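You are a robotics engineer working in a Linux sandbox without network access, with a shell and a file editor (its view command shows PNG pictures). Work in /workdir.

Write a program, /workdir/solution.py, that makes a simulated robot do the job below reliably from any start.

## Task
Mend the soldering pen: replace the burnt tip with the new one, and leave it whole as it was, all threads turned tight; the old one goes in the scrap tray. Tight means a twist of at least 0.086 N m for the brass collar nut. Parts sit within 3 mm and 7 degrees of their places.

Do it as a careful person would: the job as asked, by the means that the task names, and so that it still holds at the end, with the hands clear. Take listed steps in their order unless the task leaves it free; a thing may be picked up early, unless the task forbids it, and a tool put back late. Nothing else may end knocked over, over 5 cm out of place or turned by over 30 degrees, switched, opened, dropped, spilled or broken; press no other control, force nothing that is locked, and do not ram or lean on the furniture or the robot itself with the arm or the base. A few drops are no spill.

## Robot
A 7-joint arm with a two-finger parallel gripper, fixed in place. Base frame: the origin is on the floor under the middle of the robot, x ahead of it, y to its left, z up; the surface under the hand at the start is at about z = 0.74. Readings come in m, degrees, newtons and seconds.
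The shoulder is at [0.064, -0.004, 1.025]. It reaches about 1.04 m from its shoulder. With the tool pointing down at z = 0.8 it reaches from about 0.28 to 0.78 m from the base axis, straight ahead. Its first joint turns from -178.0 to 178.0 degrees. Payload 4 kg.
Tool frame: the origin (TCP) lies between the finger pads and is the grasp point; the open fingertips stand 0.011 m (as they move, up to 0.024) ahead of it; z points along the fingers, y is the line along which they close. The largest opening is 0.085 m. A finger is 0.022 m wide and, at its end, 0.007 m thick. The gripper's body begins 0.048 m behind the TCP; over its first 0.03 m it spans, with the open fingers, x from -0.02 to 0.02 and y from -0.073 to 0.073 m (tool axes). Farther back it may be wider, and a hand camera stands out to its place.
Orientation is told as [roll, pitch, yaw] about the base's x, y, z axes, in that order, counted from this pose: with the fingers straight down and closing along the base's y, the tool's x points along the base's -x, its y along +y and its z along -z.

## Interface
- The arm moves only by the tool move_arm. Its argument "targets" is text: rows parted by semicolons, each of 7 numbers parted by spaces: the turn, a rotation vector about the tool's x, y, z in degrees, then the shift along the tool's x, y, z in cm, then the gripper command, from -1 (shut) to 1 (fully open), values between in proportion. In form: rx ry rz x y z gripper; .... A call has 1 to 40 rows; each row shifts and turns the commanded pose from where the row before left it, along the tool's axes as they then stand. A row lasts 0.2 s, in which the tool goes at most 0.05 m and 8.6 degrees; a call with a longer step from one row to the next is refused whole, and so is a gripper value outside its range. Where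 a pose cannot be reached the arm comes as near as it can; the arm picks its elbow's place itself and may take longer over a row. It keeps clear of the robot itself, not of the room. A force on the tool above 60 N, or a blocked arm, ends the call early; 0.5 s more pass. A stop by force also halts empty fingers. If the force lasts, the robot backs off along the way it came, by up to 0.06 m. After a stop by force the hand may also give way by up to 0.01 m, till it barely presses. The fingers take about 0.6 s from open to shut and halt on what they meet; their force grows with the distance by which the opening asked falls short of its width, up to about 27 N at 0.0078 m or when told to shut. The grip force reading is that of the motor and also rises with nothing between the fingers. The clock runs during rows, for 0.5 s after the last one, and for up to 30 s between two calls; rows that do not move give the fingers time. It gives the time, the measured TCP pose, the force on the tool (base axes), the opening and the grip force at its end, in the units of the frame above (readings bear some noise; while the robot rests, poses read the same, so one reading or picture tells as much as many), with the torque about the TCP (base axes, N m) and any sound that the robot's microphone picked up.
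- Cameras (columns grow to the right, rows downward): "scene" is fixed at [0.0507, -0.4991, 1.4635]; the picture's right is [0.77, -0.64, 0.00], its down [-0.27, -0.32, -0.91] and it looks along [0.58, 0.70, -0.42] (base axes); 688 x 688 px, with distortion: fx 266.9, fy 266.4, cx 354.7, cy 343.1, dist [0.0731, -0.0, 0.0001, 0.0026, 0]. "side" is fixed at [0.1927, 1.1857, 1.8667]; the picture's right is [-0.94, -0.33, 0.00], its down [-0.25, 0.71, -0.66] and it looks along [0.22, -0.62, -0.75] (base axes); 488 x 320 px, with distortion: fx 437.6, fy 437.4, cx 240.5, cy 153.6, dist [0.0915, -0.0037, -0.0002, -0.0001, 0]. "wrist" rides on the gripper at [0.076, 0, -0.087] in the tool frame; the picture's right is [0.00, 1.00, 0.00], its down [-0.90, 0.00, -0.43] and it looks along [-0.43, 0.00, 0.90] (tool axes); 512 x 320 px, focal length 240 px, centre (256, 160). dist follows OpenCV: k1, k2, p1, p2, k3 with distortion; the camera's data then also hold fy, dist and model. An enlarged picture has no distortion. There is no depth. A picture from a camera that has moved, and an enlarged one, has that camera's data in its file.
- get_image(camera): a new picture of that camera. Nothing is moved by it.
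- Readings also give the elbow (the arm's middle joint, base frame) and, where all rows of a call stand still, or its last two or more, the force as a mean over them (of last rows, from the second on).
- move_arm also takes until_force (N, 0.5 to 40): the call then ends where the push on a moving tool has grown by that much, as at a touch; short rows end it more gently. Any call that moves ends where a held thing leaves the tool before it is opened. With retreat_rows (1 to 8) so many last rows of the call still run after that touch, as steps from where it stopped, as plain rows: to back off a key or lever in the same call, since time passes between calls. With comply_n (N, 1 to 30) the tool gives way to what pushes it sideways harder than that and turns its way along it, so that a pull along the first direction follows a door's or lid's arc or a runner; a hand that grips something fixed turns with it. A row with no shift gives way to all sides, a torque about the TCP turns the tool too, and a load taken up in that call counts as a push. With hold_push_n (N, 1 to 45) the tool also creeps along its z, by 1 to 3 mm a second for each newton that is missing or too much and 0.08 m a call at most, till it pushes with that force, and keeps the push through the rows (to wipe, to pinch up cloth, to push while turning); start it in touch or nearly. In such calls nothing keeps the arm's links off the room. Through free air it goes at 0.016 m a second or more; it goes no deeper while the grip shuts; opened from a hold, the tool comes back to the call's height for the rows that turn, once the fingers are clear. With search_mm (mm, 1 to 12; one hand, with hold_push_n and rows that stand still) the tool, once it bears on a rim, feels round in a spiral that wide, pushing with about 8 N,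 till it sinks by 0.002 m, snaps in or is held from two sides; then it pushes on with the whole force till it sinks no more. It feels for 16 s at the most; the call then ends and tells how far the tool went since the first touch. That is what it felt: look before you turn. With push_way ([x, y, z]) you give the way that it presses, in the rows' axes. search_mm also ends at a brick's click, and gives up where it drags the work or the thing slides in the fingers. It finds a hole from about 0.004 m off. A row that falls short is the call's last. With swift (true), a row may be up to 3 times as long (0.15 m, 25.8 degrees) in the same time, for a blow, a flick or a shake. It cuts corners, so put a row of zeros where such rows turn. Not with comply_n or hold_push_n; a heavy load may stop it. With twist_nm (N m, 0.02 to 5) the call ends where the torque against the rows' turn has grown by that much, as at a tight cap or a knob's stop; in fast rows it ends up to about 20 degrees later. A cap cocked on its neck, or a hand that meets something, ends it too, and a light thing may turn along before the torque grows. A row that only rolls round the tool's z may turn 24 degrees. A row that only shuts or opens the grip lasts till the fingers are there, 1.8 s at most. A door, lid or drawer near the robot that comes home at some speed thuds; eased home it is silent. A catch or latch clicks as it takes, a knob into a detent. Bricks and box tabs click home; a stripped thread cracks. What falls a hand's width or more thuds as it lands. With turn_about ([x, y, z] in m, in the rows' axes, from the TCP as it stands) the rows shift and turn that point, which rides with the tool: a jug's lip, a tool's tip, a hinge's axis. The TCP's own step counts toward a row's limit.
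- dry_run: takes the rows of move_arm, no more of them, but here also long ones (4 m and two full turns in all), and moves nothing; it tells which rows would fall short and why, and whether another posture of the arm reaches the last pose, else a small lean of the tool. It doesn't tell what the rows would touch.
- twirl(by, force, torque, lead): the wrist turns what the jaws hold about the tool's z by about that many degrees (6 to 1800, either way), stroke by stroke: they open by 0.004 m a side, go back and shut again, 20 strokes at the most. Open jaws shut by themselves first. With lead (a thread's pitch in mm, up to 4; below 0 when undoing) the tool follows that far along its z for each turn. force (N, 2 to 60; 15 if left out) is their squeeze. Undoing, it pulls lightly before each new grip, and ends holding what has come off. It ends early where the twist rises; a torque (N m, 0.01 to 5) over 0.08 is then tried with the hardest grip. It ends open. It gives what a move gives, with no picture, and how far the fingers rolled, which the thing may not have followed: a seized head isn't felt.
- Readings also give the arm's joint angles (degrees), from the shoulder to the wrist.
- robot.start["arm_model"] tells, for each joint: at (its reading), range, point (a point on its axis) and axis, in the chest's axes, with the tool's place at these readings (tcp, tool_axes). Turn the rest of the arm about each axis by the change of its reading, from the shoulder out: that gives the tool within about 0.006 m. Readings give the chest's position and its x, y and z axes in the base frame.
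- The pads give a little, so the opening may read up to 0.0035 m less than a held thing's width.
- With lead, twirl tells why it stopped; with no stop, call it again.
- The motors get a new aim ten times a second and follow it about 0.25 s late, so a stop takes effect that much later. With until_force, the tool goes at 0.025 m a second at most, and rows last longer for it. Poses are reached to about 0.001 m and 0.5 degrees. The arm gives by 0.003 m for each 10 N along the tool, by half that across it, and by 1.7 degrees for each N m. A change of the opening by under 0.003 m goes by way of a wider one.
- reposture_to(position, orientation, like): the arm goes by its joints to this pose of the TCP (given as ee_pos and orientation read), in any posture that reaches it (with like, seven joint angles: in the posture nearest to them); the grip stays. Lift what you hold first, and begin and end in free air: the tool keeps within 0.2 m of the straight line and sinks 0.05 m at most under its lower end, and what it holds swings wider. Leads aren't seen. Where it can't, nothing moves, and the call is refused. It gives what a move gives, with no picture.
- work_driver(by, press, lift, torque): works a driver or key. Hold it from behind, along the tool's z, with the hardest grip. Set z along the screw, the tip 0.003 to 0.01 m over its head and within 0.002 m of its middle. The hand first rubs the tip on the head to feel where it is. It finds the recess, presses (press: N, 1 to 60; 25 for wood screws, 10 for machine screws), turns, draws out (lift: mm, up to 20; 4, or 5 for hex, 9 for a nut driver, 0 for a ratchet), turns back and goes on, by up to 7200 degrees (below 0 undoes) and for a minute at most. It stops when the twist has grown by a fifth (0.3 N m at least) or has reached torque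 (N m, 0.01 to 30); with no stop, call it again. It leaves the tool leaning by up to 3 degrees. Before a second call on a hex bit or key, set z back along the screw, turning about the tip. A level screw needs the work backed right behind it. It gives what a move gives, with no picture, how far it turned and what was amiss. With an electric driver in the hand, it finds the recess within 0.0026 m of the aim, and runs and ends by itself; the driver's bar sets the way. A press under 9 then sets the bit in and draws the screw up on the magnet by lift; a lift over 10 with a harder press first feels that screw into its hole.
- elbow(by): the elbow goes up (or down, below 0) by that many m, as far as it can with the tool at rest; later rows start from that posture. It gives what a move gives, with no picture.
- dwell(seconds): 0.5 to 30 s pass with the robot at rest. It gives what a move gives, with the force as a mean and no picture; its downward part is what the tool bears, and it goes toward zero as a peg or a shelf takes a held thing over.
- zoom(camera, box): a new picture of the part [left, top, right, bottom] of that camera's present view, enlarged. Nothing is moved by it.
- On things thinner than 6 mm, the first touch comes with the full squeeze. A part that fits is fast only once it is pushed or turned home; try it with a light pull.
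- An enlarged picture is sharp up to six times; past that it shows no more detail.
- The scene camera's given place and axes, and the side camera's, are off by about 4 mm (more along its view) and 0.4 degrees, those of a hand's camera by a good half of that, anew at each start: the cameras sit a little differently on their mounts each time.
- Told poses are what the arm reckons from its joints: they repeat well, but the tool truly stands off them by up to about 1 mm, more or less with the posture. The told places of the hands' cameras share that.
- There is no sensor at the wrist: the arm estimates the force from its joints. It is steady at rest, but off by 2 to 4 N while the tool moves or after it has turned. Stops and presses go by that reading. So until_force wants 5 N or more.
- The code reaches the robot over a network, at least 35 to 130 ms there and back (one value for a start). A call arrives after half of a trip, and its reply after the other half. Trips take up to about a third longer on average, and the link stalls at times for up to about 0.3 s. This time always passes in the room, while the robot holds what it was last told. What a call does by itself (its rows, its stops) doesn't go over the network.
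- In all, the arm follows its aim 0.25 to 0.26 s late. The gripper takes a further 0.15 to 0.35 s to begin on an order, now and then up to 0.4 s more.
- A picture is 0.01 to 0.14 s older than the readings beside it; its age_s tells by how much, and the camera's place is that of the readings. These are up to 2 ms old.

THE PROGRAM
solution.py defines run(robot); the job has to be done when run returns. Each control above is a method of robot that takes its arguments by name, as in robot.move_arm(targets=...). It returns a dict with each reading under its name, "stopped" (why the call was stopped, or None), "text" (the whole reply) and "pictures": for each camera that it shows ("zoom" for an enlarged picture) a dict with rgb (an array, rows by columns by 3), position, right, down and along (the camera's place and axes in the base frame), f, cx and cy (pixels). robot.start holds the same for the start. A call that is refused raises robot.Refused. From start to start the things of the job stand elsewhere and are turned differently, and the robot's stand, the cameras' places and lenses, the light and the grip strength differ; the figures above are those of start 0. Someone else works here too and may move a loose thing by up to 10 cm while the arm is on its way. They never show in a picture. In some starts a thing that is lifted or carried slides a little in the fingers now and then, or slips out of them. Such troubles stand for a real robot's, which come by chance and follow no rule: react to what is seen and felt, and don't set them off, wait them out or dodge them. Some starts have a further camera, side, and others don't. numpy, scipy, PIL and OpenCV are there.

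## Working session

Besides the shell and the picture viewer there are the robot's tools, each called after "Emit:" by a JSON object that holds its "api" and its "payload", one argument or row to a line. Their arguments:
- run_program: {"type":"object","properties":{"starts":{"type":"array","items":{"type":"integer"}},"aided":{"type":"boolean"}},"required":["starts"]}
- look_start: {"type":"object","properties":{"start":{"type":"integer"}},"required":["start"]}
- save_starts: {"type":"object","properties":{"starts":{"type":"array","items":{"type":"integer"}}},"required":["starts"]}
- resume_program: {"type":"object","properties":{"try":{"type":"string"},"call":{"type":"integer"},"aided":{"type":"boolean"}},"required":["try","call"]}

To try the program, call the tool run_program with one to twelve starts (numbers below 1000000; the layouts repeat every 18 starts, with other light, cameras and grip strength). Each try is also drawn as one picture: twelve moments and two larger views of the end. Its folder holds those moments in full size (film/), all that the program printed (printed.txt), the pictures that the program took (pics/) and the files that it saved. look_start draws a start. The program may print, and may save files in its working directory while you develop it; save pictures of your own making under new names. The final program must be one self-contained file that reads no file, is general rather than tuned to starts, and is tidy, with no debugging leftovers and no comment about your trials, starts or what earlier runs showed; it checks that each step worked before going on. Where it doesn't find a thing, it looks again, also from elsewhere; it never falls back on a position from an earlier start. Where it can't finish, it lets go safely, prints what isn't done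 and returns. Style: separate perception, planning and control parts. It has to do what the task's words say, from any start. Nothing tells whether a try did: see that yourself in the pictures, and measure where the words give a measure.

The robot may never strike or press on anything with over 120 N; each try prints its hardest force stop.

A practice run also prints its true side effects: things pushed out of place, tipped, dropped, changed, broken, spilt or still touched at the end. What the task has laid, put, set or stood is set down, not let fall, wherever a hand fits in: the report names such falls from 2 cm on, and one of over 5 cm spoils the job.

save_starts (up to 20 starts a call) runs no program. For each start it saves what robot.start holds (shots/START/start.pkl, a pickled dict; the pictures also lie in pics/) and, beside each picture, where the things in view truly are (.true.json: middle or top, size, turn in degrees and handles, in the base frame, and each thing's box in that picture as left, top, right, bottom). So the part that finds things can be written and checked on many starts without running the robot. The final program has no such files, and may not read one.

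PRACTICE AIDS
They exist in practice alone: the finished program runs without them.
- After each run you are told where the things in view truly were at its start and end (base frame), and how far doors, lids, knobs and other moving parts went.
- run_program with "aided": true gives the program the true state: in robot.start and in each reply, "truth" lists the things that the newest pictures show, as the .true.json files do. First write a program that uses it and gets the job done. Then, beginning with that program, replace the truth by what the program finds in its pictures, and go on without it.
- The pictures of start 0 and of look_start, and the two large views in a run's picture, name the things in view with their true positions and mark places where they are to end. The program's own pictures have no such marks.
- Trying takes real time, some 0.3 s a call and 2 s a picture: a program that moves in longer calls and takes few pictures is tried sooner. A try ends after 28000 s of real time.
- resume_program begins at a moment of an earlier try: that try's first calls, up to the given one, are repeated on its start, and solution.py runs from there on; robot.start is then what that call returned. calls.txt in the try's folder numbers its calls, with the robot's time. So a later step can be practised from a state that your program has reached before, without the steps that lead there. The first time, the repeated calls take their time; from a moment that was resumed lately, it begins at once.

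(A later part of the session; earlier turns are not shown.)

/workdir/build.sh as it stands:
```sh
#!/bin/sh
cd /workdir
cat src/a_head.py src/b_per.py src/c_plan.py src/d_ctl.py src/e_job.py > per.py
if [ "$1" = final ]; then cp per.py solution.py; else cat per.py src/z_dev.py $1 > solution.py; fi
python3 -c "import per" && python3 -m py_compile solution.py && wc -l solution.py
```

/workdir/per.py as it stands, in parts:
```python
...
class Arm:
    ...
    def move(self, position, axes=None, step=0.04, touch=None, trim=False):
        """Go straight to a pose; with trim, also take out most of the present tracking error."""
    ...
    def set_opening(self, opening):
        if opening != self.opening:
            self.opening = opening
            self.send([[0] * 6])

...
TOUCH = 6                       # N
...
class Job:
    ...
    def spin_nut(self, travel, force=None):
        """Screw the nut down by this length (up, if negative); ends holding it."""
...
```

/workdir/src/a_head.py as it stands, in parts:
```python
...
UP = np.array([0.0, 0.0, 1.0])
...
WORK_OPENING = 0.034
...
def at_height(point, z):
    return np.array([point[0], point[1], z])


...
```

```bash
cd /workdir; sed -n '/## nut_lifts/,$p' runs/016_start4/log.txt | grep -E "\||stopped|!!|nut_lifts|take |nut_rise \(" | cut -c1-330 | head -60
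```

```text
## nut_lifts_freely 
90 move 152.2 [0.4513, 0.2994, 0.9063] [-0.3, 0.1, -4.4] F [-0.4, -1.1, -1.4] 0.06 w 0.0211 34.9 [-58, 40, 105] 6    | bar ([0.451, 0.3, 0.902], -91.0, 0) | nut ([0.451, 0.299, 0.887], 64.0, 1) | old ([0.45, 0.3, 0.923], -90.0, 0)
91 move 153.3 [0.451, 0.3002, 0.9013] [-0.3, 0.1, -4.4] F [0.2, 0.1, -1.3] 0.03 w 0.0211 34.5 [-58, 41, 105]     | nut ([0.45, 0.3, 0.881], 66.0, 0) | old ([0.45, 0.3, 0.922], -90.0, 0)
## take barrel Place(foot=array([0.4505, 0.3001, 0.8761]), depth=0.07600000000000001, yaw=np.float64(-4.323343043927316)) 
100 move 163.4 [0.4504, 0.2998, 0.9144] [0.4, 0.2, -4.4] F [-1.5, -0.5, 0.0] -0.06 w 0.0112 20.6 [-20, 12, 128]     | bar ([0.45, 0.3, 0.902], -91.0, 0) | old ([0.45, 0.3, 0.922], -89.0, 1)
101 move 164.8 [0.45, 0.2994, 0.9206] [0.4, 0.1, -4.4] F [2.0, -0.1, -0.7] -0.11 w 0.0112 20.6 [-21, 12, 128] 12 stopped in row 4: the force on the tool changed by as much a   | bar ([0.45, 0.299, 0.908], -91.0, 0) | nut ([0.45, 0.3, 0.882], 67.0, 0)
!! take Stuck('the barrel does not come free')
103 move 165.7 [0.4503, 0.3001, 0.9204] [0.0, -0.1, -3.9] F [-0.8, -0.2, 0.9] -0.03 w 0.0112 20.8 [-21, 13, 128] 12    | bar ([0.451, 0.3, 0.908], -90.0, 0) | nut ([0.45, 0.3, 0.881], 67.0, 0) | old ([0.45, 0.3, 0.922], -89.0, 0)
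104 move 166.4 [0.4502, 0.3002, 0.9192] [-0.1, 0.1, -4.4] F [-1.2, -1.1, 1.2] 0.11 w 0.0112 20.3 [-20, 13, 128]     | bar ([0.451, 0.3, 0.906], -91.0, 0) | old ([0.45, 0.3, 0.922], -89.0, 1)
105 move 167.7 [0.4505, 0.3001, 0.9144] [0.0, 0.0, -4.4] F [-1.3, -0.4, 0.5] -0.05 w 0.0112 20.8 [-20, 13, 127] 6 stopped in row 3: the force on the tool changed by as much a   | bar ([0.451, 0.3, 0.902], -90.0, 0)
   > measure_nut_rise ((0.006517682609244113), (0.9443311683038955))
117 move 179.2 [0.4506, 0.3, 0.9007] [-0.1, 0.2, -148.4] F [-2.2, -0.2, 1.5] -0.05 w 0.0209 34.5 [65, -43, 31]     | nut ([0.45, 0.3, 0.882], 67.0, 1)
118 move 181.5 [0.4497, 0.2999, 0.9018] [0.0, -0.2, -4.1] F [-3.2, 1.1, -1.4] -0.02 w 0.0209 34.2 [-49, 34, 110]     | nut ([0.45, 0.3, 0.883], -149.0, 1)
## nut_lifts_freely 
119 move 183.1 [0.4503, 0.2994, 0.906] [0.0, -0.3, -4.3] F [-0.4, 0.0, -0.4] -0.09 w 0.0209 34.7 [-49, 34, 110] 6    | bar ([0.451, 0.3, 0.902], -93.0, 0) | nut ([0.451, 0.299, 0.887], -149.0, 1)
120 move 184.2 [0.45, 0.3, 0.9008] [-0.1, -0.2, -4.3] F [-1.1, 1.0, -0.7] 0.09 w 0.0209 34.6 [-49, 34, 110]     | nut ([0.45, 0.3, 0.881], -149.0, 0)
!! take_off_barrel Stuck('the barrel does not come free')
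## take barrel Place(foot=array([0.4505, 0.3001, 0.8761]), depth=0.07600000000000001, yaw=np.float64(-4.323343043927316)) 
130 move 195.1 [0.4504, 0.2997, 0.9214] [0.2, 0.2, -4.3] F [-0.7, 0.6, 0.6] -0.01 w 0.0112 20.4 [-26, 16, 125] 12 stopped in row 4: the force on the tool changed by as much a   | bar ([0.45, 0.3, 0.908], -92.0, 1) | nut ([0.45, 0.3, 0.881], -148.0, 0) | old ([0.451, 0.3, 0.922], -89.0, 1)
!! take Stuck('the barrel does not come free')
132 move 196.0 [0.4501, 0.3008, 0.9211] [-0.1, -0.2, -4.3] F [-0.5, -0.8, -0.5] 0.04 w 0.0112 21.0 [-26, 16, 125] 12    | bar ([0.45, 0.301, 0.907], -92.0, 0) | old ([0.45, 0.3, 0.923], -89.0, 1)
133 move 196.8 [0.4505, 0.3004, 0.9203] [-0.1, -0.2, -4.3] F [-0.2, 0.1, -1.2] -0.03 w 0.0112 20.9 [-26, 16, 125]     | bar ([0.45, 0.3, 0.907], -92.0, 0) | old ([0.451, 0.3, 0.922], -89.0, 1)
134 move 198.1 [0.4507, 0.3005, 0.9154] [-0.1, -0.2, -4.3] F [0.2, -0.1, -0.2] 0.01 w 0.0112 21.3 [-26, 16, 124] 6 stopped in row 3: the force on the tool changed by as much a   | bar ([0.451, 0.3, 0.902], -92.0, 0)
136 move 199.4 [0.4507, 0.3005, 0.9153] [-0.1, -0.2, -4.3] F [0.3, 0.2, -0.6] 0.0 w 0.0344 0.0 [-26, 16, 124]     | bar ([0.45, 0.3, 0.902], -92.0, 0)
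   > measure_nut_rise ((0.006011525848214858), (0.9576550990714322))
147 move 210.3 [0.4513, 0.2998, 0.9006] [0.1, 0.0, -4.0] F [0.0, 1.2, -0.3] -0.11 w 0.0209 34.6 [-25, 17, 125]     | nut ([0.45, 0.3, 0.881], -147.0, 0)
## nut_lifts_freely 
153 move 218.6 [0.4504, 0.3003, 0.9066] [0.1, 0.1, -4.1] F [0.4, 0.8, -0.2] 0.05 w 0.0209 34.6 [-25, 16, 125] 6    | bar ([0.45, 0.3, 0.902], -93.0, 0) | nut ([0.449, 0.3, 0.887], -147.0, 0)
154 move 219.7 [0.4509, 0.3001, 0.9009] [0.1, 0.0, -4.2] F [2.8, 1.0, 0.6] 0.04 w 0.0209 34.7 [-25, 16, 125]     | nut ([0.45, 0.3, 0.881], -147.0, 0)
!! take_off_barrel Stuck('the barrel does not come free')
## take barrel Place(foot=array([0.4505, 0.3001, 0.8761]), depth=0.07600000000000001, yaw=np.float64(-4.323343043927316)) 
163 move 228.8 [0.4501, 0.3, 0.9144] [0.1, 0.0, -4.1] F [-0.4, 0.1, -1.4] -0.02 w 0.0112 20.9 [-16, 10, 130]     | old ([0.45, 0.3, 0.922], -89.0, 1)
164 move 230.1 [0.45, 0.3002, 0.9205] [0.1, 0.0, -4.1] F [-0.8, -0.8, -1.9] -0.06 w 0.0112 21.1 [-16, 10, 130] 12 stopped in row 4: the force on the tool changed by as much a   | bar ([0.45, 0.3, 0.908], -92.0, 0) | nut ([0.45, 0.3, 0.881], -146.0, 0)
!! take Stuck('the barrel does not come free')
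166 move 231.0 [0.4506, 0.3002, 0.9201] [-0.5, 0.0, -4.6] F [0.4, 0.2, -0.1] -0.03 w 0.0112 21.1 [-16, 10, 129] 12    | bar ([0.451, 0.3, 0.907], -92.0, 1) | old ([0.451, 0.3, 0.922], -89.0, 1)
167 move 231.7 [0.4505, 0.2999, 0.9198] [-0.3, 0.0, -4.5] F [0.7, -0.3, 0.2] 0.09 w 0.0112 20.9 [-16, 10, 129]     | bar ([0.451, 0.3, 0.907], -92.0, 0)
168 move 233.1 [0.4506, 0.3003, 0.9147] [-0.3, 0.0, -4.5] F [-0.5, -0.5, 0.3] -0.04 w 0.0112 21.1 [-16, 10, 129] 6 stopped in row 3: the force on the tool changed by as much a   | bar ([0.451, 0.3, 0.902], -92.0, 0)
   > measure_nut_rise ((0.00611775468310641), (0.9632658184362194))
180 move 244.7 [0.4505, 0.3003, 0.8999] [0.0, 0.0, -151.9] F [-3.4, 1.0, 3.0] -0.09 w 0.0211 34.9 [71, -48, 31]     | nut ([0.45, 0.3, 0.881], -147.0, 0)
181 move 247.8 [0.4508, 0.3003, 0.9007] [0.0, -0.3, -4.5] F [4.1, -0.1, -1.1] -0.01 w 0.0211 34.7 [-44, 30, 113]     | nut ([0.45, 0.3, 0.882], -147.0, 0)
## nut_lifts_freely 
182 move 250.1 [0.4501, 0.3004, 0.9061] [0.0, 0.3, -4.0] F [0.3, -0.4, 0.1] -0.04 w 0.0211 35.0 [-44, 30, 114] 6    | bar ([0.45, 0.3, 0.902], -84.0, 0) | nut ([0.449, 0.3, 0.887], -146.0, 1) | old ([0.45, 0.3, 0.922], -89.0, 1)
183 move 251.2 [0.4511, 0.2999, 0.9008] [-0.1, 0.2, -4.0] F [2.4, -2.2, 1.1] -0.03 w 0.0211 34.8 [-44, 30, 114]     | nut ([0.45, 0.3, 0.881], -146.0, 0)
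!! take_off_barrel Stuck('the barrel does not come free')
## take barrel Place(foot=array([0.4505, 0.3001, 0.8761]), depth=0.07600000000000001, yaw=np.float64(-4.323343043927316)) 
192 move 261.2 [0.45, 0.2997, 0.9146] [0.1, 0.1, -4.3] F [-0.3, 0.3, -0.5] 0.15 w 0.0112 20.6 [-5, 3, 136]     | old ([0.45, 0.3, 0.922], -89.0, 0)
193 move 262.6 [0.4501, 0.2998, 0.9214] [0.1, 0.1, -4.4] F [0.2, -0.5, -1.1] -0.17 w 0.0112 20.4 [-5, 3, 136] 12 stopped in row 4: the force on the tool changed by as much a   | bar ([0.45, 0.3, 0.908], -83.0, 0) | nut ([0.45, 0.3, 0.882], -146.0, 0)
!! take Stuck('the barrel does not come free')
195 move 263.4 [0.4508, 0.3004, 0.9206] [0.1, 0.1, -4.3] F [-0.3, -0.1, 0.3] 0.02 w 0.0112 20.7 [-5, 3, 136] 12    | bar ([0.45, 0.3, 0.907], -83.0, 0) | nut ([0.45, 0.3, 0.881], -144.0, 0) | old ([0.45, 0.3, 0.922], -89.0, 1)
196 move 264.2 [0.4499, 0.2998, 0.9206] [-0.3, -0.3, -4.3] F [0.0, 0.0, 0.2] 0.08 w 0.0112 21.0 [-5, 3, 135]     | bar ([0.45, 0.3, 0.907], -83.0, 1) | nut ([0.45, 0.3, 0.881], -143.0, 0) | old ([0.45, 0.3, 0.922], -88.0, 1)
197 move 265.6 [0.4508, 0.3002, 0.9148] [-0.2, -0.3, -4.4] F [0.0, 0.0, -0.6] 0.04 w 0.0112 21.0 [-5, 4, 135] 6 stopped in row 3: the force on the tool changed by as much a   | bar ([0.45, 0.3, 0.902], -82.0, 0) | old ([0.45, 0.3, 0.922], -88.0, 0)
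   > measure_nut_rise ((0.006187735536534839), (0.9543136553375848))
209 move 277.4 [0.4501, 0.2995, 0.9004] [-0.1, -0.2, -148.3] F [-3.0, -1.9, 2.1] 0.01 w 0.0211 34.9 [71, -48, 34]     | nut ([0.45, 0.3, 0.881], -146.0, 0)
210 move 279.7 [0.4501, 0.2998, 0.9012] [0.0, -0.2, -3.9] F [-1.5, -0.4, -1.5] -0.05 w 0.0211 34.3 [-42, 29, 115]     | nut ([0.45, 0.3, 0.882], -1.0, 0)
## nut_lifts_freely 
211 move 281.2 [0.4505, 0.2993, 0.9056] [-0.1, -0.2, -4.1] F [0.3, 0.5, -0.3] -0.02 w 0.0211 34.4 [-42, 29, 115] 6    | nut ([0.451, 0.299, 0.887], -2.0, 0)
212 move 282.4 [0.4502, 0.3, 0.9006] [-0.1, -0.2, -4.1] F [1.4, -0.2, -0.3] 0.06 w 0.0211 34.8 [-42, 29, 114]     | nut ([0.45, 0.3, 0.881], -2.0, 0)
!! take_off_barrel Stuck('the barrel does not come free')
## take barrel Place(foot=array([0.4505, 0.3001, 0.8761]), depth=0.07600000000000001, yaw=np.float64(-4.323343043927316)) 
221 move 291.6 [0.4502, 0.2995, 0.9146] [0.1, 0.2, -4.4] F [-1.6, -0.8, -0.8] -0.05 w 0.0112 20.5 [-26, 16, 125]     | bar ([0.45, 0.299, 0.902], -82.0, 0) | old ([0.45, 0.3, 0.922], -89.0, 0)
```

```bash
cd /workdir && for s in 0 1 2 3 7 9 10 11 12 13 17; do echo == $s; awk '/## nut_lifts_freely/{n=3;next} n>0{print;n--} /## take barrel/{m=1} m&&/ 12 /&&/w 0.0(1|0)/{print;m=0}' runs/016_start$s/log.txt | sed -E 's/stopped in row ([0-9]+): (.{12}).{20,32}/R\1 \2/; s/\[-?[0-9]+, -?[0-9]+, -?[0-9]+\]//' | cut -c1-290 | head -9; done
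```

```text
== 0
90 move 160.9 [0.4999, 0.4506, 0.9063] [0.0, 0.0, 4.4] F [0.5, 0.9, -1.2] -0.05 w 0.0216 27.4  6    | nut ([0.5, 0.451, 0.887], -22.0, 1)
91 move 162.1 [0.4999, 0.4501, 0.9009] [-0.2, 0.1, 4.4] F [-0.1, -0.8, 0.1] 0.05 w 0.0216 26.5      | nut ([0.5, 0.45, 0.881], -22.0, 0)
## leave_nut 
101 move 175.8 [0.5002, 0.4511, 0.9655] [0.1, -0.2, 4.0] F [0.3, -0.3, -1.5] 0.05 w 0.0051 0.1  12 R12 the held thi| bar ([0.5, 0.45, 0.902], -107.0, 0) | nut ([0.5, 0.45, 0.881], -28.0, 0) | old ([0.5, 0.449, 0.922], -91.0, 0)
109 move 185.7 [0.5006, 0.4505, 0.9417] [0.1, -0.2, 3.9] F [-2.7, -2.2, -1.4] 0.02 w 0.0105 14.7  12 R8 the force on | bar ([0.5, 0.45, 0.902], -109.0, 2) | nut ([0.5, 0.45, 0.881], -37.0, 0) | old ([0.501, 0.45, 0.922], -98.0, 1)
132 move 210.2 [0.5006, 0.4503, 0.9053] [0.1, -0.1, 4.2] F [-2.2, 1.0, 0.1] -0.17 w 0.0219 27.2  6    | nut ([0.501, 0.45, 0.886], 135.0, 0)
133 move 211.4 [0.5004, 0.45, 0.9011] [0.1, -0.1, 4.1] F [-1.6, -0.3, 2.4] 0.03 w 0.0219 26.8      | nut ([0.5, 0.45, 0.881], 136.0, 0)
## leave_nut 
143 move 226.4 [0.5006, 0.45, 1.0245] [0.0, -0.1, 4.2] F [0.5, 1.2, -0.4] -0.06 w 0.0105 13.4  12    | bar ([0.5, 0.45, 1.012], -109.0, 0) | nut ([0.501, 0.45, 0.986], 137.0, 0) | old ([0.5, 0.45, 0.922], -98.0, 0)
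== 1
90 move 151.4 [0.4489, 0.4498, 0.9054] [0.0, 0.2, 7.2] F [0.7, -0.7, -0.6] 0.2 w 0.0212 40.6  6    | bar ([0.449, 0.45, 0.902], -88.0, 0) | nut ([0.448, 0.45, 0.887], 82.0, 1) | old ([0.449, 0.45, 0.922], -90.0, 1)
91 move 152.6 [0.4493, 0.4501, 0.9002] [0.1, 0.2, 7.1] F [2.1, 0.9, 0.3] 0.35 w 0.0208 40.8      | nut ([0.45, 0.45, 0.881], 78.0, 0)
## leave_nut 
101 move 164.4 [0.4497, 0.4507, 0.9207] [0.0, -0.2, 7.1] F [-1.0, -0.3, -1.9] -0.01 w 0.0108 23.3  12 R4 the force on | bar ([0.45, 0.451, 0.908], -109.0, 0) | nut ([0.45, 0.45, 0.881], 79.0, 0)
124 move 192.3 [0.4497, 0.45, 0.9011] [0.1, -0.2, 7.2] F [-0.6, 1.1, 0.0] 0.22 w 0.0208 40.7  6 R4 the force on | bar ([0.45, 0.45, 0.902], -108.0, 0) | nut ([0.45, 0.45, 0.882], 80.0, 0)
125 move 193.1 [0.4498, 0.4505, 0.901] [0.0, -0.1, 7.2] F [-1.0, -0.4, 0.2] 0.18 w 0.0208 40.6      | nut ([0.45, 0.45, 0.881], 80.0, 0)
## nut_rise 
143 move 218.9 [0.4494, 0.4506, 0.9057] [0.0, -0.1, 7.0] F [0.5, -0.7, -1.1] -0.21 w 0.0216 40.6  6    | nut ([0.449, 0.45, 0.888], 106.0, 0)
144 move 220.1 [0.4498, 0.4502, 0.8998] [0.0, 0.0, 6.9] F [1.1, -1.5, -0.1] -0.03 w 0.0216 40.2      | nut ([0.45, 0.45, 0.881], 106.0, 0)
== 2
90 move 151.6 [0.5511, 0.398, 0.906] [-0.2, -0.1, -1.9] F [0.0, 1.8, -0.3] -0.12 w 0.0213 39.0  6    | bar ([0.55, 0.399, 0.902], -87.0, 0) | nut ([0.55, 0.399, 0.888], 108.0, 0) | old ([0.55, 0.4, 0.923], -90.0, 0)
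91 move 152.8 [0.551, 0.399, 0.9005] [-0.2, -0.1, -1.9] F [-0.6, 1.9, 0.8] 0.03 w 0.0213 38.7      | bar ([0.55, 0.4, 0.902], -87.0, 0) | nut ([0.55, 0.4, 0.882], 108.0, 0) | old ([0.55, 0.4, 0.922], -90.0, 1)
## leave_nut 
101 move 164.4 [0.5502, 0.3986, 0.9207] [0.0, 0.0, -2.0] F [-0.3, -1.0, -1.8] -0.08 w 0.011 20.5  12 R4 the force on | bar ([0.55, 0.399, 0.907], -79.0, 0) | nut ([0.55, 0.4, 0.881], 115.0, 0)
124 move 189.9 [0.5511, 0.3989, 0.9062] [0.0, -0.3, -1.8] F [0.4, 0.5, -0.4] -0.08 w 0.0217 38.0  6    | bar ([0.55, 0.4, 0.902], -72.0, 0) | nut ([0.55, 0.4, 0.887], 115.0, 0)
125 move 191.1 [0.5512, 0.399, 0.9005] [0.0, -0.2, -1.8] F [-0.1, 1.4, -0.4] 0.01 w 0.0217 38.7      | nut ([0.55, 0.4, 0.881], 113.0, 0)
## leave_nut 
135 move 201.3 [0.551, 0.3983, 0.9206] [0.1, 0.0, -2.1] F [-1.2, 1.2, -0.5] -0.02 w 0.0106 21.0  12 R4 the force on | bar ([0.55, 0.399, 0.908], -71.0, 0) | nut ([0.55, 0.4, 0.881], 116.0, 0) | old ([0.55, 0.4, 0.922], -89.0, 1)
158 move 227.3 [0.5501, 0.3985, 0.905] [0.0, -0.2, -1.8] F [-0.2, -0.1, 1.8] 0.16 w 0.0209 38.5  6    | bar ([0.55, 0.399, 0.902], -79.0, 0) | nut ([0.55, 0.4, 0.887], 107.0, 1)
== 3
90 move 156.7 [0.5001, 0.25, 0.9063] [0.0, 0.2, -11.4] F [0.5, 0.2, -0.8] -0.05 w 0.022 21.4  6    | bar ([0.501, 0.25, 0.902], -85.0, 0) | nut ([0.5, 0.25, 0.887], 84.0, 0)
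91 move 157.9 [0.5001, 0.2502, 0.9013] [0.0, 0.2, -11.4] F [0.7, 0.3, -1.3] 0.19 w 0.022 21.7      | nut ([0.5, 0.25, 0.882], 84.0, 0)
## leave_nut 
101 move 173.4 [0.4993, 0.2498, 1.0257] [0.0, -0.2, -11.4] F [-0.8, -0.9, -1.0] -0.35 w 0.0104 12.3  12    | bar ([0.501, 0.249, 1.011], -80.0, 1) | nut ([0.5, 0.25, 0.985], 89.0, 1)
162 move 248.7 [0.4035, 0.2353, 0.8208] [0.2, 0.0, -7.6] F [0.0, 0.9, -2.0] -0.24 w 0.0104 12.6  12    | bar ([0.404, 0.235, 0.808], -76.0, 0) | nut ([0.403, 0.235, 0.782], 92.0, 0)
== 7
90 move 152.4 [0.5502, 0.2506, 0.9058] [0.0, 0.0, -13.3] F [-1.4, -1.3, -0.1] -0.15 w 0.0221 21.4  6    | bar ([0.549, 0.25, 0.902], -81.0, 0) | nut ([0.549, 0.251, 0.888], 112.0, 1)
91 move 153.6 [0.5498, 0.2499, 0.9006] [0.0, 0.1, -13.3] F [-1.2, -0.8, 0.1] 0.02 w 0.0221 21.8      | bar ([0.55, 0.25, 0.902], -81.0, 0) | nut ([0.55, 0.25, 0.882], 108.0, 1)
## leave_nut 
101 move 167.8 [0.5516, 0.2507, 0.9678] [0.2, -0.2, -13.8] F [-0.4, 0.3, -1.3] 0.03 w 0.0065 0.1  12 R12 the held thi| bar ([0.55, 0.25, 0.902], -80.0, 0) | nut ([0.55, 0.25, 0.881], 104.0, 0) | old ([0.55, 0.25, 0.922], -89.0, 0)
109 move 178.3 [0.5501, 0.2502, 0.9455] [-0.1, 0.1, -13.2] F [-2.0, -1.0, 0.4] 0.12 w 0.0103 8.1  12 R9 the force on | bar ([0.55, 0.25, 0.905], -81.0, 1) | old ([0.551, 0.25, 0.922], -89.0, 1)
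127 move 196.6 [0.5505, 0.2496, 0.9061] [0.2, 0.2, -13.7] F [0.0, -0.5, -0.2] -0.11 w 0.0221 22.1  6    | bar ([0.55, 0.25, 0.902], -82.0, 0) | nut ([0.549, 0.25, 0.886], 108.0, 0) | old ([0.55, 0.25, 0.922], -89.0, 0)
128 move 197.8 [0.5506, 0.2495, 0.9019] [0.2, 0.2, -13.7] F [0.0, 0.0, 2.1] 0.09 w 0.0216 21.9      | nut ([0.55, 0.25, 0.881], 104.0, 0)
## leave_nut 
138 move 212.6 [0.5504, 0.2492, 1.0247] [0.1, -0.1, -13.7] F [-1.4, 0.4, 0.1] -0.06 w 0.0103 12.7  12    | bar ([0.549, 0.25, 1.012], -82.0, 0) | nut ([0.55, 0.25, 0.986], 104.0, 0) | old ([0.55, 0.25, 0.922], -89.0, 1)
== 9
90 move 143.0 [0.4004, 0.3997, 0.9055] [0.0, 0.2, 7.3] F [-2.4, 0.2, -3.3] 0.12 w 0.022 36.7  6    | nut ([0.401, 0.399, 0.887], 22.0, 0)
91 move 144.2 [0.4002, 0.4001, 0.9004] [0.0, 0.2, 7.3] F [-1.0, 2.5, -0.3] 0.18 w 0.022 36.7      | nut ([0.4, 0.4, 0.881], 20.0, 0)
## leave_nut 
101 move 155.7 [0.3993, 0.3999, 0.9211] [0.1, -0.1, 7.3] F [-0.5, 0.0, -0.3] -0.08 w 0.0104 19.1  12 R4 the force on | bar ([0.4, 0.399, 0.906], -105.0, 0) | nut ([0.4, 0.4, 0.881], 7.0, 0) | old ([0.4, 0.4, 0.922], -93.0, 0)
124 move 179.9 [0.3996, 0.3991, 0.9052] [-0.1, 0.1, 7.1] F [1.5, 0.6, 0.4] 0.08 w 0.0208 36.7  6    | bar ([0.4, 0.399, 0.902], -103.0, 0) | nut ([0.399, 0.398, 0.886], -173.0, 1)
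125 move 181.1 [0.3997, 0.4001, 0.9007] [0.1, 0.0, 7.1] F [-0.7, 2.5, 2.4] 0.26 w 0.0208 36.2      | bar ([0.4, 0.4, 0.902], -103.0, 0) | nut ([0.4, 0.4, 0.882], -173.0, 0)
## leave_nut 
135 move 194.8 [0.4, 0.3994, 1.0246] [0.2, 0.0, 7.1] F [0.1, -2.3, -2.4] -0.05 w 0.0108 21.0  12    | bar ([0.4, 0.399, 1.013], -108.0, 0) | nut ([0.4, 0.399, 0.986], -173.0, 0) | old ([0.4, 0.399, 0.922], -101.0, 1)
196 move 267.6 [0.4114, 0.2941, 0.8204] [-0.2, -0.1, -22.4] F [2.2, -1.7, -2.3] -0.09 w 0.0104 21.6  12    | bar ([0.411, 0.294, 0.808], -136.0, 0) | nut ([0.411, 0.294, 0.782], 158.0, 0)
== 10
90 move 141.9 [0.4497, 0.4001, 0.9053] [-0.2, -0.1, 3.7] F [1.2, 0.5, -1.1] -0.08 w 0.0216 44.0  6    | nut ([0.45, 0.4, 0.888], 50.0, 0)
91 move 143.0 [0.4495, 0.4006, 0.8994] [-0.2, -0.1, 3.8] F [0.9, 1.0, -1.0] 0.05 w 0.0216 45.2      | nut ([0.45, 0.4, 0.881], 50.0, 0)
## leave_nut 
101 move 155.6 [0.4496, 0.4007, 0.9203] [0.0, 0.3, 3.7] F [0.0, 0.4, -2.5] 0.21 w 0.0112 23.5  12 R4 the force on | bar ([0.451, 0.4, 0.908], -87.0, 0)
119 move 173.9 [0.4494, 0.4001, 0.9054] [0.0, 0.1, 3.6] F [0.9, -0.7, -1.3] 0.13 w 0.022 44.8  6    | bar ([0.449, 0.4, 0.902], -91.0, 0) | nut ([0.449, 0.4, 0.886], 52.0, 0) | old ([0.45, 0.4, 0.923], -90.0, 0)
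120 move 175.0 [0.4495, 0.4003, 0.9003] [0.0, 0.1, 3.6] F [0.8, 0.4, 1.0] 0.22 w 0.0216 45.0      | bar ([0.45, 0.4, 0.902], -91.0, 0) | nut ([0.45, 0.4, 0.881], 48.0, 0) | old ([0.45, 0.4, 0.922], -90.0, 1)
## leave_nut 
130 move 191.3 [0.4495, 0.4003, 1.0252] [0.0, 0.0, 4.1] F [-0.2, -0.6, -2.0] -0.03 w 0.0112 23.6  12    | bar ([0.45, 0.4, 1.012], -91.0, 0) | nut ([0.45, 0.4, 0.986], 48.0, 0) | old ([0.45, 0.4, 0.922], -90.0, 1)
191 move 263.7 [0.3651, 0.4562, 0.819] [-0.1, 0.0, 13.3] F [0.8, -0.9, -1.1] 0.05 w 0.0112 21.4  12    | bar ([0.366, 0.456, 0.807], -82.0, 0) | nut ([0.367, 0.456, 0.78], 58.0, 1)
== 11
90 move 152.6 [0.6011, 0.3484, 0.9058] [-0.4, 0.2, -7.6] F [-1.8, 0.4, 0.3] 0.17 w 0.0221 27.7  6    | nut ([0.6, 0.349, 0.887], 79.0, 1)
91 move 153.7 [0.6007, 0.349, 0.9008] [-0.4, 0.3, -7.6] F [-0.6, 1.5, 0.6] 0.14 w 0.0221 27.5      | nut ([0.6, 0.35, 0.881], 78.0, 0)
## leave_nut 
101 move 169.3 [0.6011, 0.3495, 1.0251] [0.1, -0.3, -7.6] F [1.8, 0.6, -3.2] -0.07 w 0.0105 15.2  12    | bar ([0.6, 0.35, 1.009], -75.0, 1) | nut ([0.6, 0.351, 0.983], 91.0, 1) | old ([0.6, 0.35, 0.922], -88.0, 0)
162 move 246.8 [0.5197, 0.1247, 0.8207] [-0.2, 0.2, -24.5] F [0.4, 0.8, -0.7] -0.15 w 0.0105 16.4  12    | bar ([0.519, 0.126, 0.808], -92.0, 0) | nut ([0.519, 0.125, 0.782], 74.0, 0)
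== 12
90 move 156.8 [0.45, 0.2998, 0.9063] [0.0, -0.2, -4.1] F [-0.5, 0.8, 2.4] -0.07 w 0.0211 39.2  6    | bar ([0.451, 0.3, 0.902], -93.0, 0) | nut ([0.451, 0.3, 0.887], 71.0, 0) | old ([0.45, 0.3, 0.923], -90.0, 0)
91 move 158.0 [0.4498, 0.3, 0.901] [-0.1, -0.2, -4.1] F [0.1, 1.2, -1.6] 0.01 w 0.0211 38.2      | nut ([0.45, 0.3, 0.881], 70.0, 0)
## leave_nut 
101 move 173.6 [0.4496, 0.2996, 1.0255] [0.2, -0.4, -4.6] F [0.2, 0.4, -1.9] 0.13 w 0.0112 20.1  12    | bar ([0.451, 0.3, 1.012], -91.0, 0) | nut ([0.451, 0.299, 0.986], 69.0, 0) | old ([0.45, 0.3, 0.922], -92.0, 1)
162 move 248.1 [0.3786, 0.3782, 0.8214] [0.1, 0.1, 2.2] F [-2.4, 1.9, -1.6] 0.06 w 0.0112 18.8  12    | bar ([0.379, 0.378, 0.808], -84.0, 0) | nut ([0.378, 0.379, 0.782], 76.0, 1)
== 13
90 move 156.5 [0.4492, 0.2993, 0.9061] [-0.2, -0.1, -4.5] F [0.6, 1.4, -1.2] -0.05 w 0.0216 36.7  6    | bar ([0.449, 0.3, 0.902], -93.0, 0) | nut ([0.449, 0.3, 0.886], 94.0, 0) | old ([0.45, 0.3, 0.922], -90.0, 1)
91 move 157.7 [0.4495, 0.2995, 0.9018] [-0.1, 0.0, -4.4] F [0.9, 1.5, -1.3] 0.1 w 0.0212 36.6      | bar ([0.45, 0.3, 0.902], -93.0, 0) | nut ([0.45, 0.3, 0.882], 100.0, 0)
## leave_nut 
101 move 173.8 [0.4488, 0.3, 1.0256] [0.0, 0.1, -3.9] F [-0.6, -2.5, 0.0] -0.05 w 0.0112 21.9  12    | bar ([0.449, 0.3, 1.012], -93.0, 0) | nut ([0.45, 0.301, 0.986], 100.0, 0) | old ([0.45, 0.3, 0.922], -92.0, 1)
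176 move 263.1 [0.4349, 0.1084, 0.8204] [0.0, 0.2, -24.4] F [1.2, -1.7, 1.2] -0.15 w 0.0112 21.7  12    | bar ([0.436, 0.108, 0.807], -114.0, 0) | nut ([0.435, 0.108, 0.781], 80.0, 0)
== 17
90 move 153.7 [0.4506, 0.3005, 0.9059] [-0.1, -0.1, -4.1] F [1.2, -0.8, -1.0] -0.2 w 0.0207 21.5  6    | nut ([0.449, 0.3, 0.888], 139.0, 0)
91 move 154.8 [0.4511, 0.2999, 0.9005] [-0.1, -0.1, -4.2] F [0.4, 0.6, 0.6] -0.09 w 0.0207 21.8      | nut ([0.45, 0.3, 0.882], 139.0, 0)
## leave_nut 
101 move 168.4 [0.451, 0.3006, 0.9622] [0.5, -0.3, -4.2] F [0.7, -0.2, -0.8] 0.1 w 0.0056 0.0  12 R12 the held thi| bar ([0.451, 0.3, 0.902], -99.0, 0) | nut ([0.45, 0.3, 0.881], 141.0, 0)
109 move 179.8 [0.4507, 0.3003, 1.0251] [0.3, -0.1, -4.2] F [0.3, -0.8, -1.7] -0.12 w 0.0112 11.8  12    | bar ([0.45, 0.3, 1.011], -93.0, 0) | nut ([0.45, 0.3, 0.984], 141.0, 0)
170 move 250.7 [0.3784, 0.3831, 0.8209] [0.3, 0.1, 7.2] F [-0.6, -1.7, -3.5] -0.09 w 0.0112 10.5  12    | bar ([0.378, 0.383, 0.809], -81.0, 0) | nut ([0.378, 0.383, 0.782], 152.0, 0)
```

```bash
cd /workdir && sed -n '/^173 /,/^184 /p' runs/016_start4/log.txt | cut -c1-250;  sed -n '/^140 /,/^155 /p' runs/016_start4/log.txt | cut -c1-250; grep -n -A14 -i "pull" aided1.py | sed -n 1,60p
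```

```text
173 move 236.9 [0.45, 0.2991, 0.9601] [0.3, 0.1, -4.0] F [0.5, 0.3, 0.0] -0.02 w 0.0344 0.0 [-18, 9, 131]    
174 move 237.9 [0.4509, 0.3002, 0.9201] [0.4, 0.1, -4.0] F [0.3, -1.0, 0.4] -0.07 w 0.0344 0.0 [-18, 10, 130]    
175 move 239.2 [0.4504, 0.3007, 0.9] [0.1, -0.3, -4.5] F [-0.6, 0.6, -0.4] -0.07 w 0.0344 0.0 [-17, 12, 128] 12   
176 move 240.0 [0.4505, 0.3008, 0.9005] [0.1, -0.4, -4.5] F [-0.7, 0.4, -0.5] -0.12 w 0.0344 0.1 [-17, 12, 128]    
177 zoom [189, 155, 318, 236] 
   > measure_nut_rise ((0.00611775468310641), (0.9632658184362194))
## spin_nut -0.00040983010313064717 
178 move 242.6 [0.4509, 0.3001, 0.9014] [0.1, 0.1, -152.2] F [-3.4, 0.3, 3.2] -0.06 w 0.0344 0.0 [71, -48, 30]    
179 move 243.4 [0.4506, 0.3003, 0.8999] [0.1, 0.0, -151.9] F [-3.1, 0.6, 3.1] -0.11 w 0.0344 0.1 [71, -48, 31]    
180 move 244.7 [0.4505, 0.3003, 0.8999] [0.0, 0.0, -151.9] F [-3.4, 1.0, 3.0] -0.09 w 0.0211 34.9 [71, -48, 31]     | nut ([0.45, 0.3, 0.881], -147.0, 0)
181 move 247.8 [0.4508, 0.3003, 0.9007] [0.0, -0.3, -4.5] F [4.1, -0.1, -1.1] -0.01 w 0.0211 34.7 [-44, 30, 113]     | nut ([0.45, 0.3, 0.882], -147.0, 0)
## nut_lifts_freely 
182 move 250.1 [0.4501, 0.3004, 0.9061] [0.0, 0.3, -4.0] F [0.3, -0.4, 0.1] -0.04 w 0.0211 35.0 [-44, 30, 114] 6    | bar ([0.45, 0.3, 0.902], -84.0, 0) | nut ([0.449, 0.3, 0.887], -146.0, 1) | old ([0.45, 0.3, 0.922], -89.0, 1)
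183 move 251.2 [0.4511, 0.2999, 0.9008] [-0.1, 0.2, -4.0] F [2.4, -2.2, 1.1] -0.03 w 0.0211 34.8 [-44, 30, 114]     | nut ([0.45, 0.3, 0.881], -146.0, 0)
## leave_nut 
184 move 252.4 [0.4497, 0.2999, 0.9009] [-0.1, 0.2, -4.0] F [0.3, -1.3, 0.8] -0.02 w 0.034 0.1 [-44, 30, 114]    
140 move 202.7 [0.4498, 0.2996, 0.9195] [0.2, 0.2, -4.3] F [0.1, -0.4, 0.3] 0.03 w 0.0344 0.1 [-26, 16, 125]    
141 move 204.0 [0.4505, 0.3001, 0.9002] [-0.3, 0.1, -4.4] F [-0.3, 0.4, 1.4] 0.0 w 0.0344 0.2 [-26, 17, 124] 12   
142 move 204.8 [0.4504, 0.2999, 0.9009] [-0.2, 0.1, -4.4] F [-0.3, 0.3, 1.3] -0.03 w 0.0344 0.1 [-26, 17, 124]    
143 zoom [191, 155, 320, 236] 
   > measure_nut_rise ((0.006011525848214858), (0.9576550990714322))
## spin_nut -0.0005160589380221996 
144 move 206.6 [0.45, 0.3008, 0.9016] [-0.1, 0.2, -97.4] F [-2.6, -0.1, 1.9] -0.1 w 0.0344 0.1 [48, -31, 72]    
145 move 207.3 [0.4508, 0.2997, 0.9004] [-0.1, 0.0, -97.2] F [-2.6, -0.9, 2.6] 0.0 w 0.0344 0.1 [48, -31, 72]    
146 move 208.7 [0.45, 0.2997, 0.9003] [-0.2, 0.0, -97.1] F [-4.5, -0.5, 3.1] 0.01 w 0.022 34.5 [48, -31, 72]    
147 move 210.3 [0.4513, 0.2998, 0.9006] [0.1, 0.0, -4.0] F [0.0, 1.2, -0.3] -0.11 w 0.0209 34.6 [-25, 17, 125]     | nut ([0.45, 0.3, 0.881], -147.0, 0)
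148 move 211.8 [0.4506, 0.2993, 0.9004] [0.1, 0.0, -4.0] F [-0.2, -1.0, 0.1] -0.06 w 0.034 0.1 [-25, 17, 125]    
149 move 213.5 [0.4511, 0.2997, 0.9005] [0.0, -0.1, -97.4] F [-1.5, -1.1, 2.8] -0.02 w 0.034 0.0 [48, -31, 72]    
150 move 214.2 [0.451, 0.2996, 0.9003] [0.0, -0.2, -97.0] F [-1.7, -1.6, 3.3] -0.08 w 0.034 0.1 [48, -31, 72]    
151 move 215.3 [0.4503, 0.3006, 0.9005] [0.0, -0.2, -97.0] F [-1.8, -1.5, 3.3] -0.18 w 0.022 34.7 [48, -31, 72]    
152 move 217.0 [0.4508, 0.3, 0.9009] [0.1, 0.0, -4.1] F [0.2, -1.1, -1.1] -0.16 w 0.0209 34.3 [-25, 16, 125]    
## nut_lifts_freely 
153 move 218.6 [0.4504, 0.3003, 0.9066] [0.1, 0.1, -4.1] F [0.4, 0.8, -0.2] 0.05 w 0.0209 34.6 [-25, 16, 125] 6    | bar ([0.45, 0.3, 0.902], -93.0, 0) | nut ([0.449, 0.3, 0.887], -147.0, 0)
154 move 219.7 [0.4509, 0.3001, 0.9009] [0.1, 0.0, -4.2] F [2.8, 1.0, 0.6] 0.04 w 0.0209 34.7 [-25, 16, 125]     | nut ([0.45, 0.3, 0.881], -147.0, 0)
## leave_nut 
155 move 220.9 [0.4505, 0.3003, 0.9007] [0.1, 0.0, -4.1] F [0.1, 0.5, 0.6] 0.11 w 0.034 0.0 [-25, 16, 125]    
```

```bash
cd /workdir && sed -n '60,140p' aided1.py; ls runs; for d in runs/011_*; do echo $d; grep -E "^(pull|test|back|open|up|lift)" $d/printed.txt | cut -c1-20 | tr '\n' ';' | cut -c1-200; echo; done
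```

```text
        s.box(tag,[128,150,384,310])
        if s.r['grip_width']<0.004:
            s.r=s.rb.dwell(seconds=2); s.show('lost'); s.full('lost'); raise Lost()
def heading(a,b): return np.degrees(np.arctan2(b[1]-a[1],b[0]-a[0]))
def side(yaw): return np.array([-np.sin(np.radians(yaw)),np.cos(np.radians(yaw))])
def job(a):
    a.go([0.42,0.35,1.13],ori(0)); a.full('over')
    pen=a.xy('nut')
    def peg():
        y=np.radians(a.T['rest'][1]+90); return a.xy('rest')+0.027*np.array([np.cos(y),np.sin(y)])
    def yawat(p): return float(np.clip(heading(p,pen),-75,0))
    a.go([*pen,1.0]); a.r=a.rb.elbow(by=0.3); a.show('elbow'); a.full('pen_far')
    a.box('fl',[64,185,192,265]); a.box('fr',[320,185,448,265])
    a.go([*pen,0.96])
    for y in (-90,-175,-90,0):
        a.go(R=ori(y)); a.zoom(f'pen{y}',[*pen,0.905],55)
    for d in (-0.03,0.03):
        a.go([*(pen+d*side(0)),0.975],ori(0)); a.zoom(f'pens{d}',[*pen,0.905],55)
    a.go([*pen,0.96],ori(0),w=0.034)
    a.go([*pen,0.92],fix=0.7); a.go([*pen,0.900],fix=0.7,step=0.005,until_force=8)
    a.zoom('nut_tight',[*pen,0.88],40)
    op=G(0.034)
    for k in range(16):
        a.rows('back',[[0,0,0,0,0,0,op]]+[[0,0,20,0,0,0,op]]*10); a.R=ori(-200); a.g=op
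        a.go([*pen,0.900],fix=0.7)
        a.rows('undo',[[0,0,0,0,0,0,-1]]+[[0,0,-20,0,0,-20/3600,-1]]*10); a.R=ori(0)
        a.p[2]+=0.001*200/360; a.g=-1
        if k>=10:
            z=a.p[2]; a.go([*a.p[:2],z+0.005],step=0.001,until_force=6); free=not a.r['stopped']
            a.go([*pen,z],ori(0),step=0.002)
            if free: break
    a.go(w=0.034); a.go([*pen,0.96],ori(0)); a.r=a.rb.elbow(by=0.3); a.show('elbow')
    a.go(w=0.034); a.go([*pen,0.93],ori(0)); a.go([*pen,0.920],fix=0.7); a.zoom('nut_loose',[*pen,0.9],60)
    a.go(w=0); a.held('bar_grip')
    a.go([*pen,1.005],step=0.008); a.held('bar_up')
    p=peg(); y=yawat(p)
    a.go([*p,1.005],ori(y)); a.full('bar_rest'); a.held('bar_carry'); p=peg()
    for d in (-0.03,0.03):
        a.go([*(p+d*side(y)),0.85]); a.zoom(f'peg{d}',[*p,0.756],30); a.full(f'pegfull{d}')
    p=peg()
    a.go([*p,0.835]); a.go([*p,0.82],fix=0.7); a.held('bar_pre')
    a.go([*p,0.790],fix=0.7,step=0.003,until_force=6); a.held('bar_set')
    a.go(w=0.034); a.go([*p,0.99]); a.go([*pen,0.99],ori(0)); a.go([*pen,0.955]); a.zoom('old',[*pen,0.91],50)
    a.go([*pen,0.928],fix=0.7); a.go(w=0); a.held('old_grip')
    a.go([*pen,0.965],step=0.006); a.held('old_up')
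    t=a.xy('tray'); y=yawat(t)
    a.go([*t,0.965],ori(y)); a.full('tray'); a.held('old_carry'); t=a.xy('tray')
    a.go([*t,0.79]); a.held('old_pre'); a.go([*t,0.768],step=0.003,until_force=6)
    a.go(w=0.034); a.go([*t,0.87]); a.full('tray_done'); a.go([*t,0.97])
    a.go([*pen,0.97],ori(0)); a.go([*pen,0.945]); a.zoom('bare',[*pen,0.895],40); a.go([*pen,0.97])
    n=a.xy('new'); y=yawat(n)
    a.go([*n,0.97],ori(y),w=0.085); a.full('new_far'); n=a.xy('new')
    for d in (-0.03,0.03):
        a.go([*(n+d*side(y)),0.835]); a.zoom(f'new{d}',[*n,0.772],35); a.full(f'newfull{d}')
    n=a.xy('new')
    a.go([*n,0.825],w=0.03); a.zoom('new0',[*n,0.772],35); a.go([*n,0.80],fix=0.7); a.go([*n,0.779],fix=0.7); a.zoom('new_between',[*n,0.772],50)
    a.go(w=0); a.held('new_grip'); a.go([*n,0.81],step=0.006); a.held('new_up')
    a.go([*n,0.97]); a.go([*pen,0.97],ori(0)); a.go([*pen,0.96],fix=0.7); a.go([*pen,0.953],fix=0.7); a.held('new_pre')
    a.go([*pen,0.925],fix=0.7,step=0.003,until_force=6); a.held('new_set')
    a.go(w=0.034); a.go([*pen,0.955]); a.zoom('new_on',[*pen,0.91],50); a.go([*pen,0.99])
    b=a.xy('bar'); y=yawat(b)
    a.go([*b,0.99],ori(y),w=0.085); a.full('bar_far'); b=a.xy('bar')
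    for d in (-0.03,0.03):
        a.go([*(b+d*side(y)),0.84]); a.zoom(f'bar{d}',[*b,0.775],40)
    b=a.xy('bar')
    a.go([*b,0.835],w=0.034); a.go([*b,0.815],fix=0.7); a.go([*b,0.794],fix=0.7); a.go(w=0); a.held('bar2_grip')
    a.go([*b,0.82],step=0.006); a.held('bar2_up'); a.go([*b,1.015]); a.go([*pen,1.015],ori(0)); a.go([*pen,1.002],fix=0.7); a.held('bar2_pre')
    a.go([*pen,0.975],fix=0.7,step=0.005,until_force=6); a.go([*pen,0.916],fix=0.7,step=0.005,until_force=6); a.held('bar2_set')
    a.go(w=0.034); a.go([*pen,0.91],ori(0)); a.go([*pen,0.9005],fix=0.7); a.zoom('nut_on',[*pen,0.88],40)
    g=G(0.016)
    for k in range(12):
        a.rows('do',[[0,0,0,0,0,0,g]]+[[0,0,20,0,0,20/3600*(k<11),g]]*10); a.p[2]-=0.001*200/360*(k<11)
        a.rows('back',[[0,0,0,0,0,0,op]]+[[0,0,-20,0,0,0,op]]*10); a.go([*pen,0.9005],fix=0.7)
    a.zoom('nut_done',[*pen,0.88],40)
    a.go([*pen,0.96],ori(0)); a.zoom('done',[*pen,0.905],55); a.go([*pen,1.05])
def run(robot):
    a=A(robot)
    try: job(a)
    except Lost: print('LOST')
    else: print('.'*1500)
    finally:
002_start4
003_start4
004_start4
005_start4
006_start4
007_start4
008_start4
009_start4
010_start0
010_start1
010_start13
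010_start2
010_start3
010_start6
010_start7
010_start9
011_start0
011_start1
011_start13
011_start2
011_start3
011_start6
011_start7
011_start9
012_start0
012_start1
012_start5
012_start6
012_start7
012_start8
013_start7
014_start0
014_start1
014_start7
015_start0
015_start1
015_start6
015_start7
016_start0
016_start1
016_start10
016_start11
016_start12
016_start13
016_start17
016_start2
016_start3
016_start4
016_start7
016_start9
runs/011_start0
back 27.9 [0.5, 0.44;back 36.6 [0.4998, 0;back 45.1 [0.5002, 0;back 53.9 [0.5003, 0;back 62.5 [0.4995, 0;back 71.0 [0.5001, 0;back 79.5 [0.5004, 0;back 88.4 [0.5002, 0;back 96.9 [0.4996, 0;back 105.5 

runs/011_start1
back 28.9 [0.4504, 0;back 37.0 [0.4505, 0;back 45.6 [0.4497, 0;back 54.4 [0.4505, 0;back 62.7 [0.4498, 0;back 71.0 [0.4497, 0;back 78.9 [0.4505, 0;back 87.2 [0.4495, 0;back 95.7 [0.4499, 0;back 105.5 

runs/011_start13
back 32.6 [0.4502, 0;back 41.2 [0.45, 0.2;back 49.3 [0.4501, 0;back 58.2 [0.4501, 0;back 66.5 [0.4499, 0;back 75.7 [0.4502, 0;back 84.7 [0.4497, 0;back 93.4 [0.4501, 0;back 102.3 [0.4505, ;back 110.3 

runs/011_start2
back 28.3 [0.5501, 0;back 37.1 [0.55, 0.4;back 46.0 [0.5497, 0;back 54.5 [0.5502, 0;back 63.0 [0.5494, 0;back 71.5 [0.5501, 0;back 79.8 [0.5498, 0;back 88.3 [0.5501, 0;back 96.9 [0.5501, 0;back 105.3 

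runs/011_start3
back 27.6 [0.4996, 0;back 36.5 [0.5007, 0;back 45.0 [0.5004, 0;back 53.7 [0.4994, 0;back 63.0 [0.4998, 0;back 70.9 [0.5, 0.25;back 79.9 [0.5007, 0;back 87.9 [0.4994, 0;back 97.1 [0.4995, 0;back 105.5 

runs/011_start6
back 26.9 [0.5995, 0;back 36.2 [0.6002, 0;back 45.5 [0.6002, 0;back 56.3 [0.6007, 0;back 66.6 [0.5997, 0;back 76.1 [0.6, 0.40;back 86.2 [0.5997, 0;back 95.2 [0.5998, 0;back 104.3 [0.6005, ;back 113.6 

runs/011_start7
back 27.3 [0.5501, 0;back 35.3 [0.55, 0.2;back 44.0 [0.5494, 0;back 53.1 [0.55, 0.2;back 62.1 [0.5505, 0;back 70.9 [0.5498, 0;back 78.9 [0.5498, 0;back 87.6 [0.5502, 0;back 95.3 [0.5503, 0;back 103.7 

runs/011_start9
back 25.9 [0.3996, 0;back 34.8 [0.4004, 0;back 43.6 [0.4004, 0;back 53.0 [0.3999, 0;back 61.6 [0.3997, 0;back 69.6 [0.3998, 0;back 78.0 [0.4, 0.39;back 85.8 [0.3996, 0;back 94.5 [0.4, 0.40;back 103.0 
```

```bash
cd /workdir && cat > x_catch.py <<'EOF'

def _run(robot):
    job=Job(robot); arm=job.arm
    T={t['name']:t for t in robot.start['truth']}
    job.seat=at_height(T['brass collar nut']['centre'],0.9)
    def nut(): return robot.T['nut'][0][2],robot.T['nut'][1]
    job.spin_nut(-0.0064)
    for h in (0.005,0.003,0.0015,0.0,0.005,0.003,0.0015,0.0):
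        for k in range(4):
            job.spin_nut(-0.0002)
            held=arm.aim
            if not arm.move(held+0.005*UP,step=0.001,touch=TOUCH): break
        if h<0.005: arm.move(held+h*UP,step=0.002)
        n0=nut()
        arm.set_opening(WORK_OPENING)
        n1=nut()
        arm.move(job.seat+0.0145*UP,trim=True); arm.set_opening(0.0062)
        res=[]
        for j in range(2):
            res.append('STUCK' if arm.move(job.seat+0.03*UP,step=0.005,touch=10) else 'free')
            res.append(nut())
            arm.move(job.seat+0.0145*UP,step=0.005)
        print(h,k,n0,n1,*res)
        arm.set_opening(WORK_OPENING); arm.move(job.seat+0.0003*UP,step=0.005)
EOF
./build.sh x_catch.py
```

```text
1102 solution.py
```

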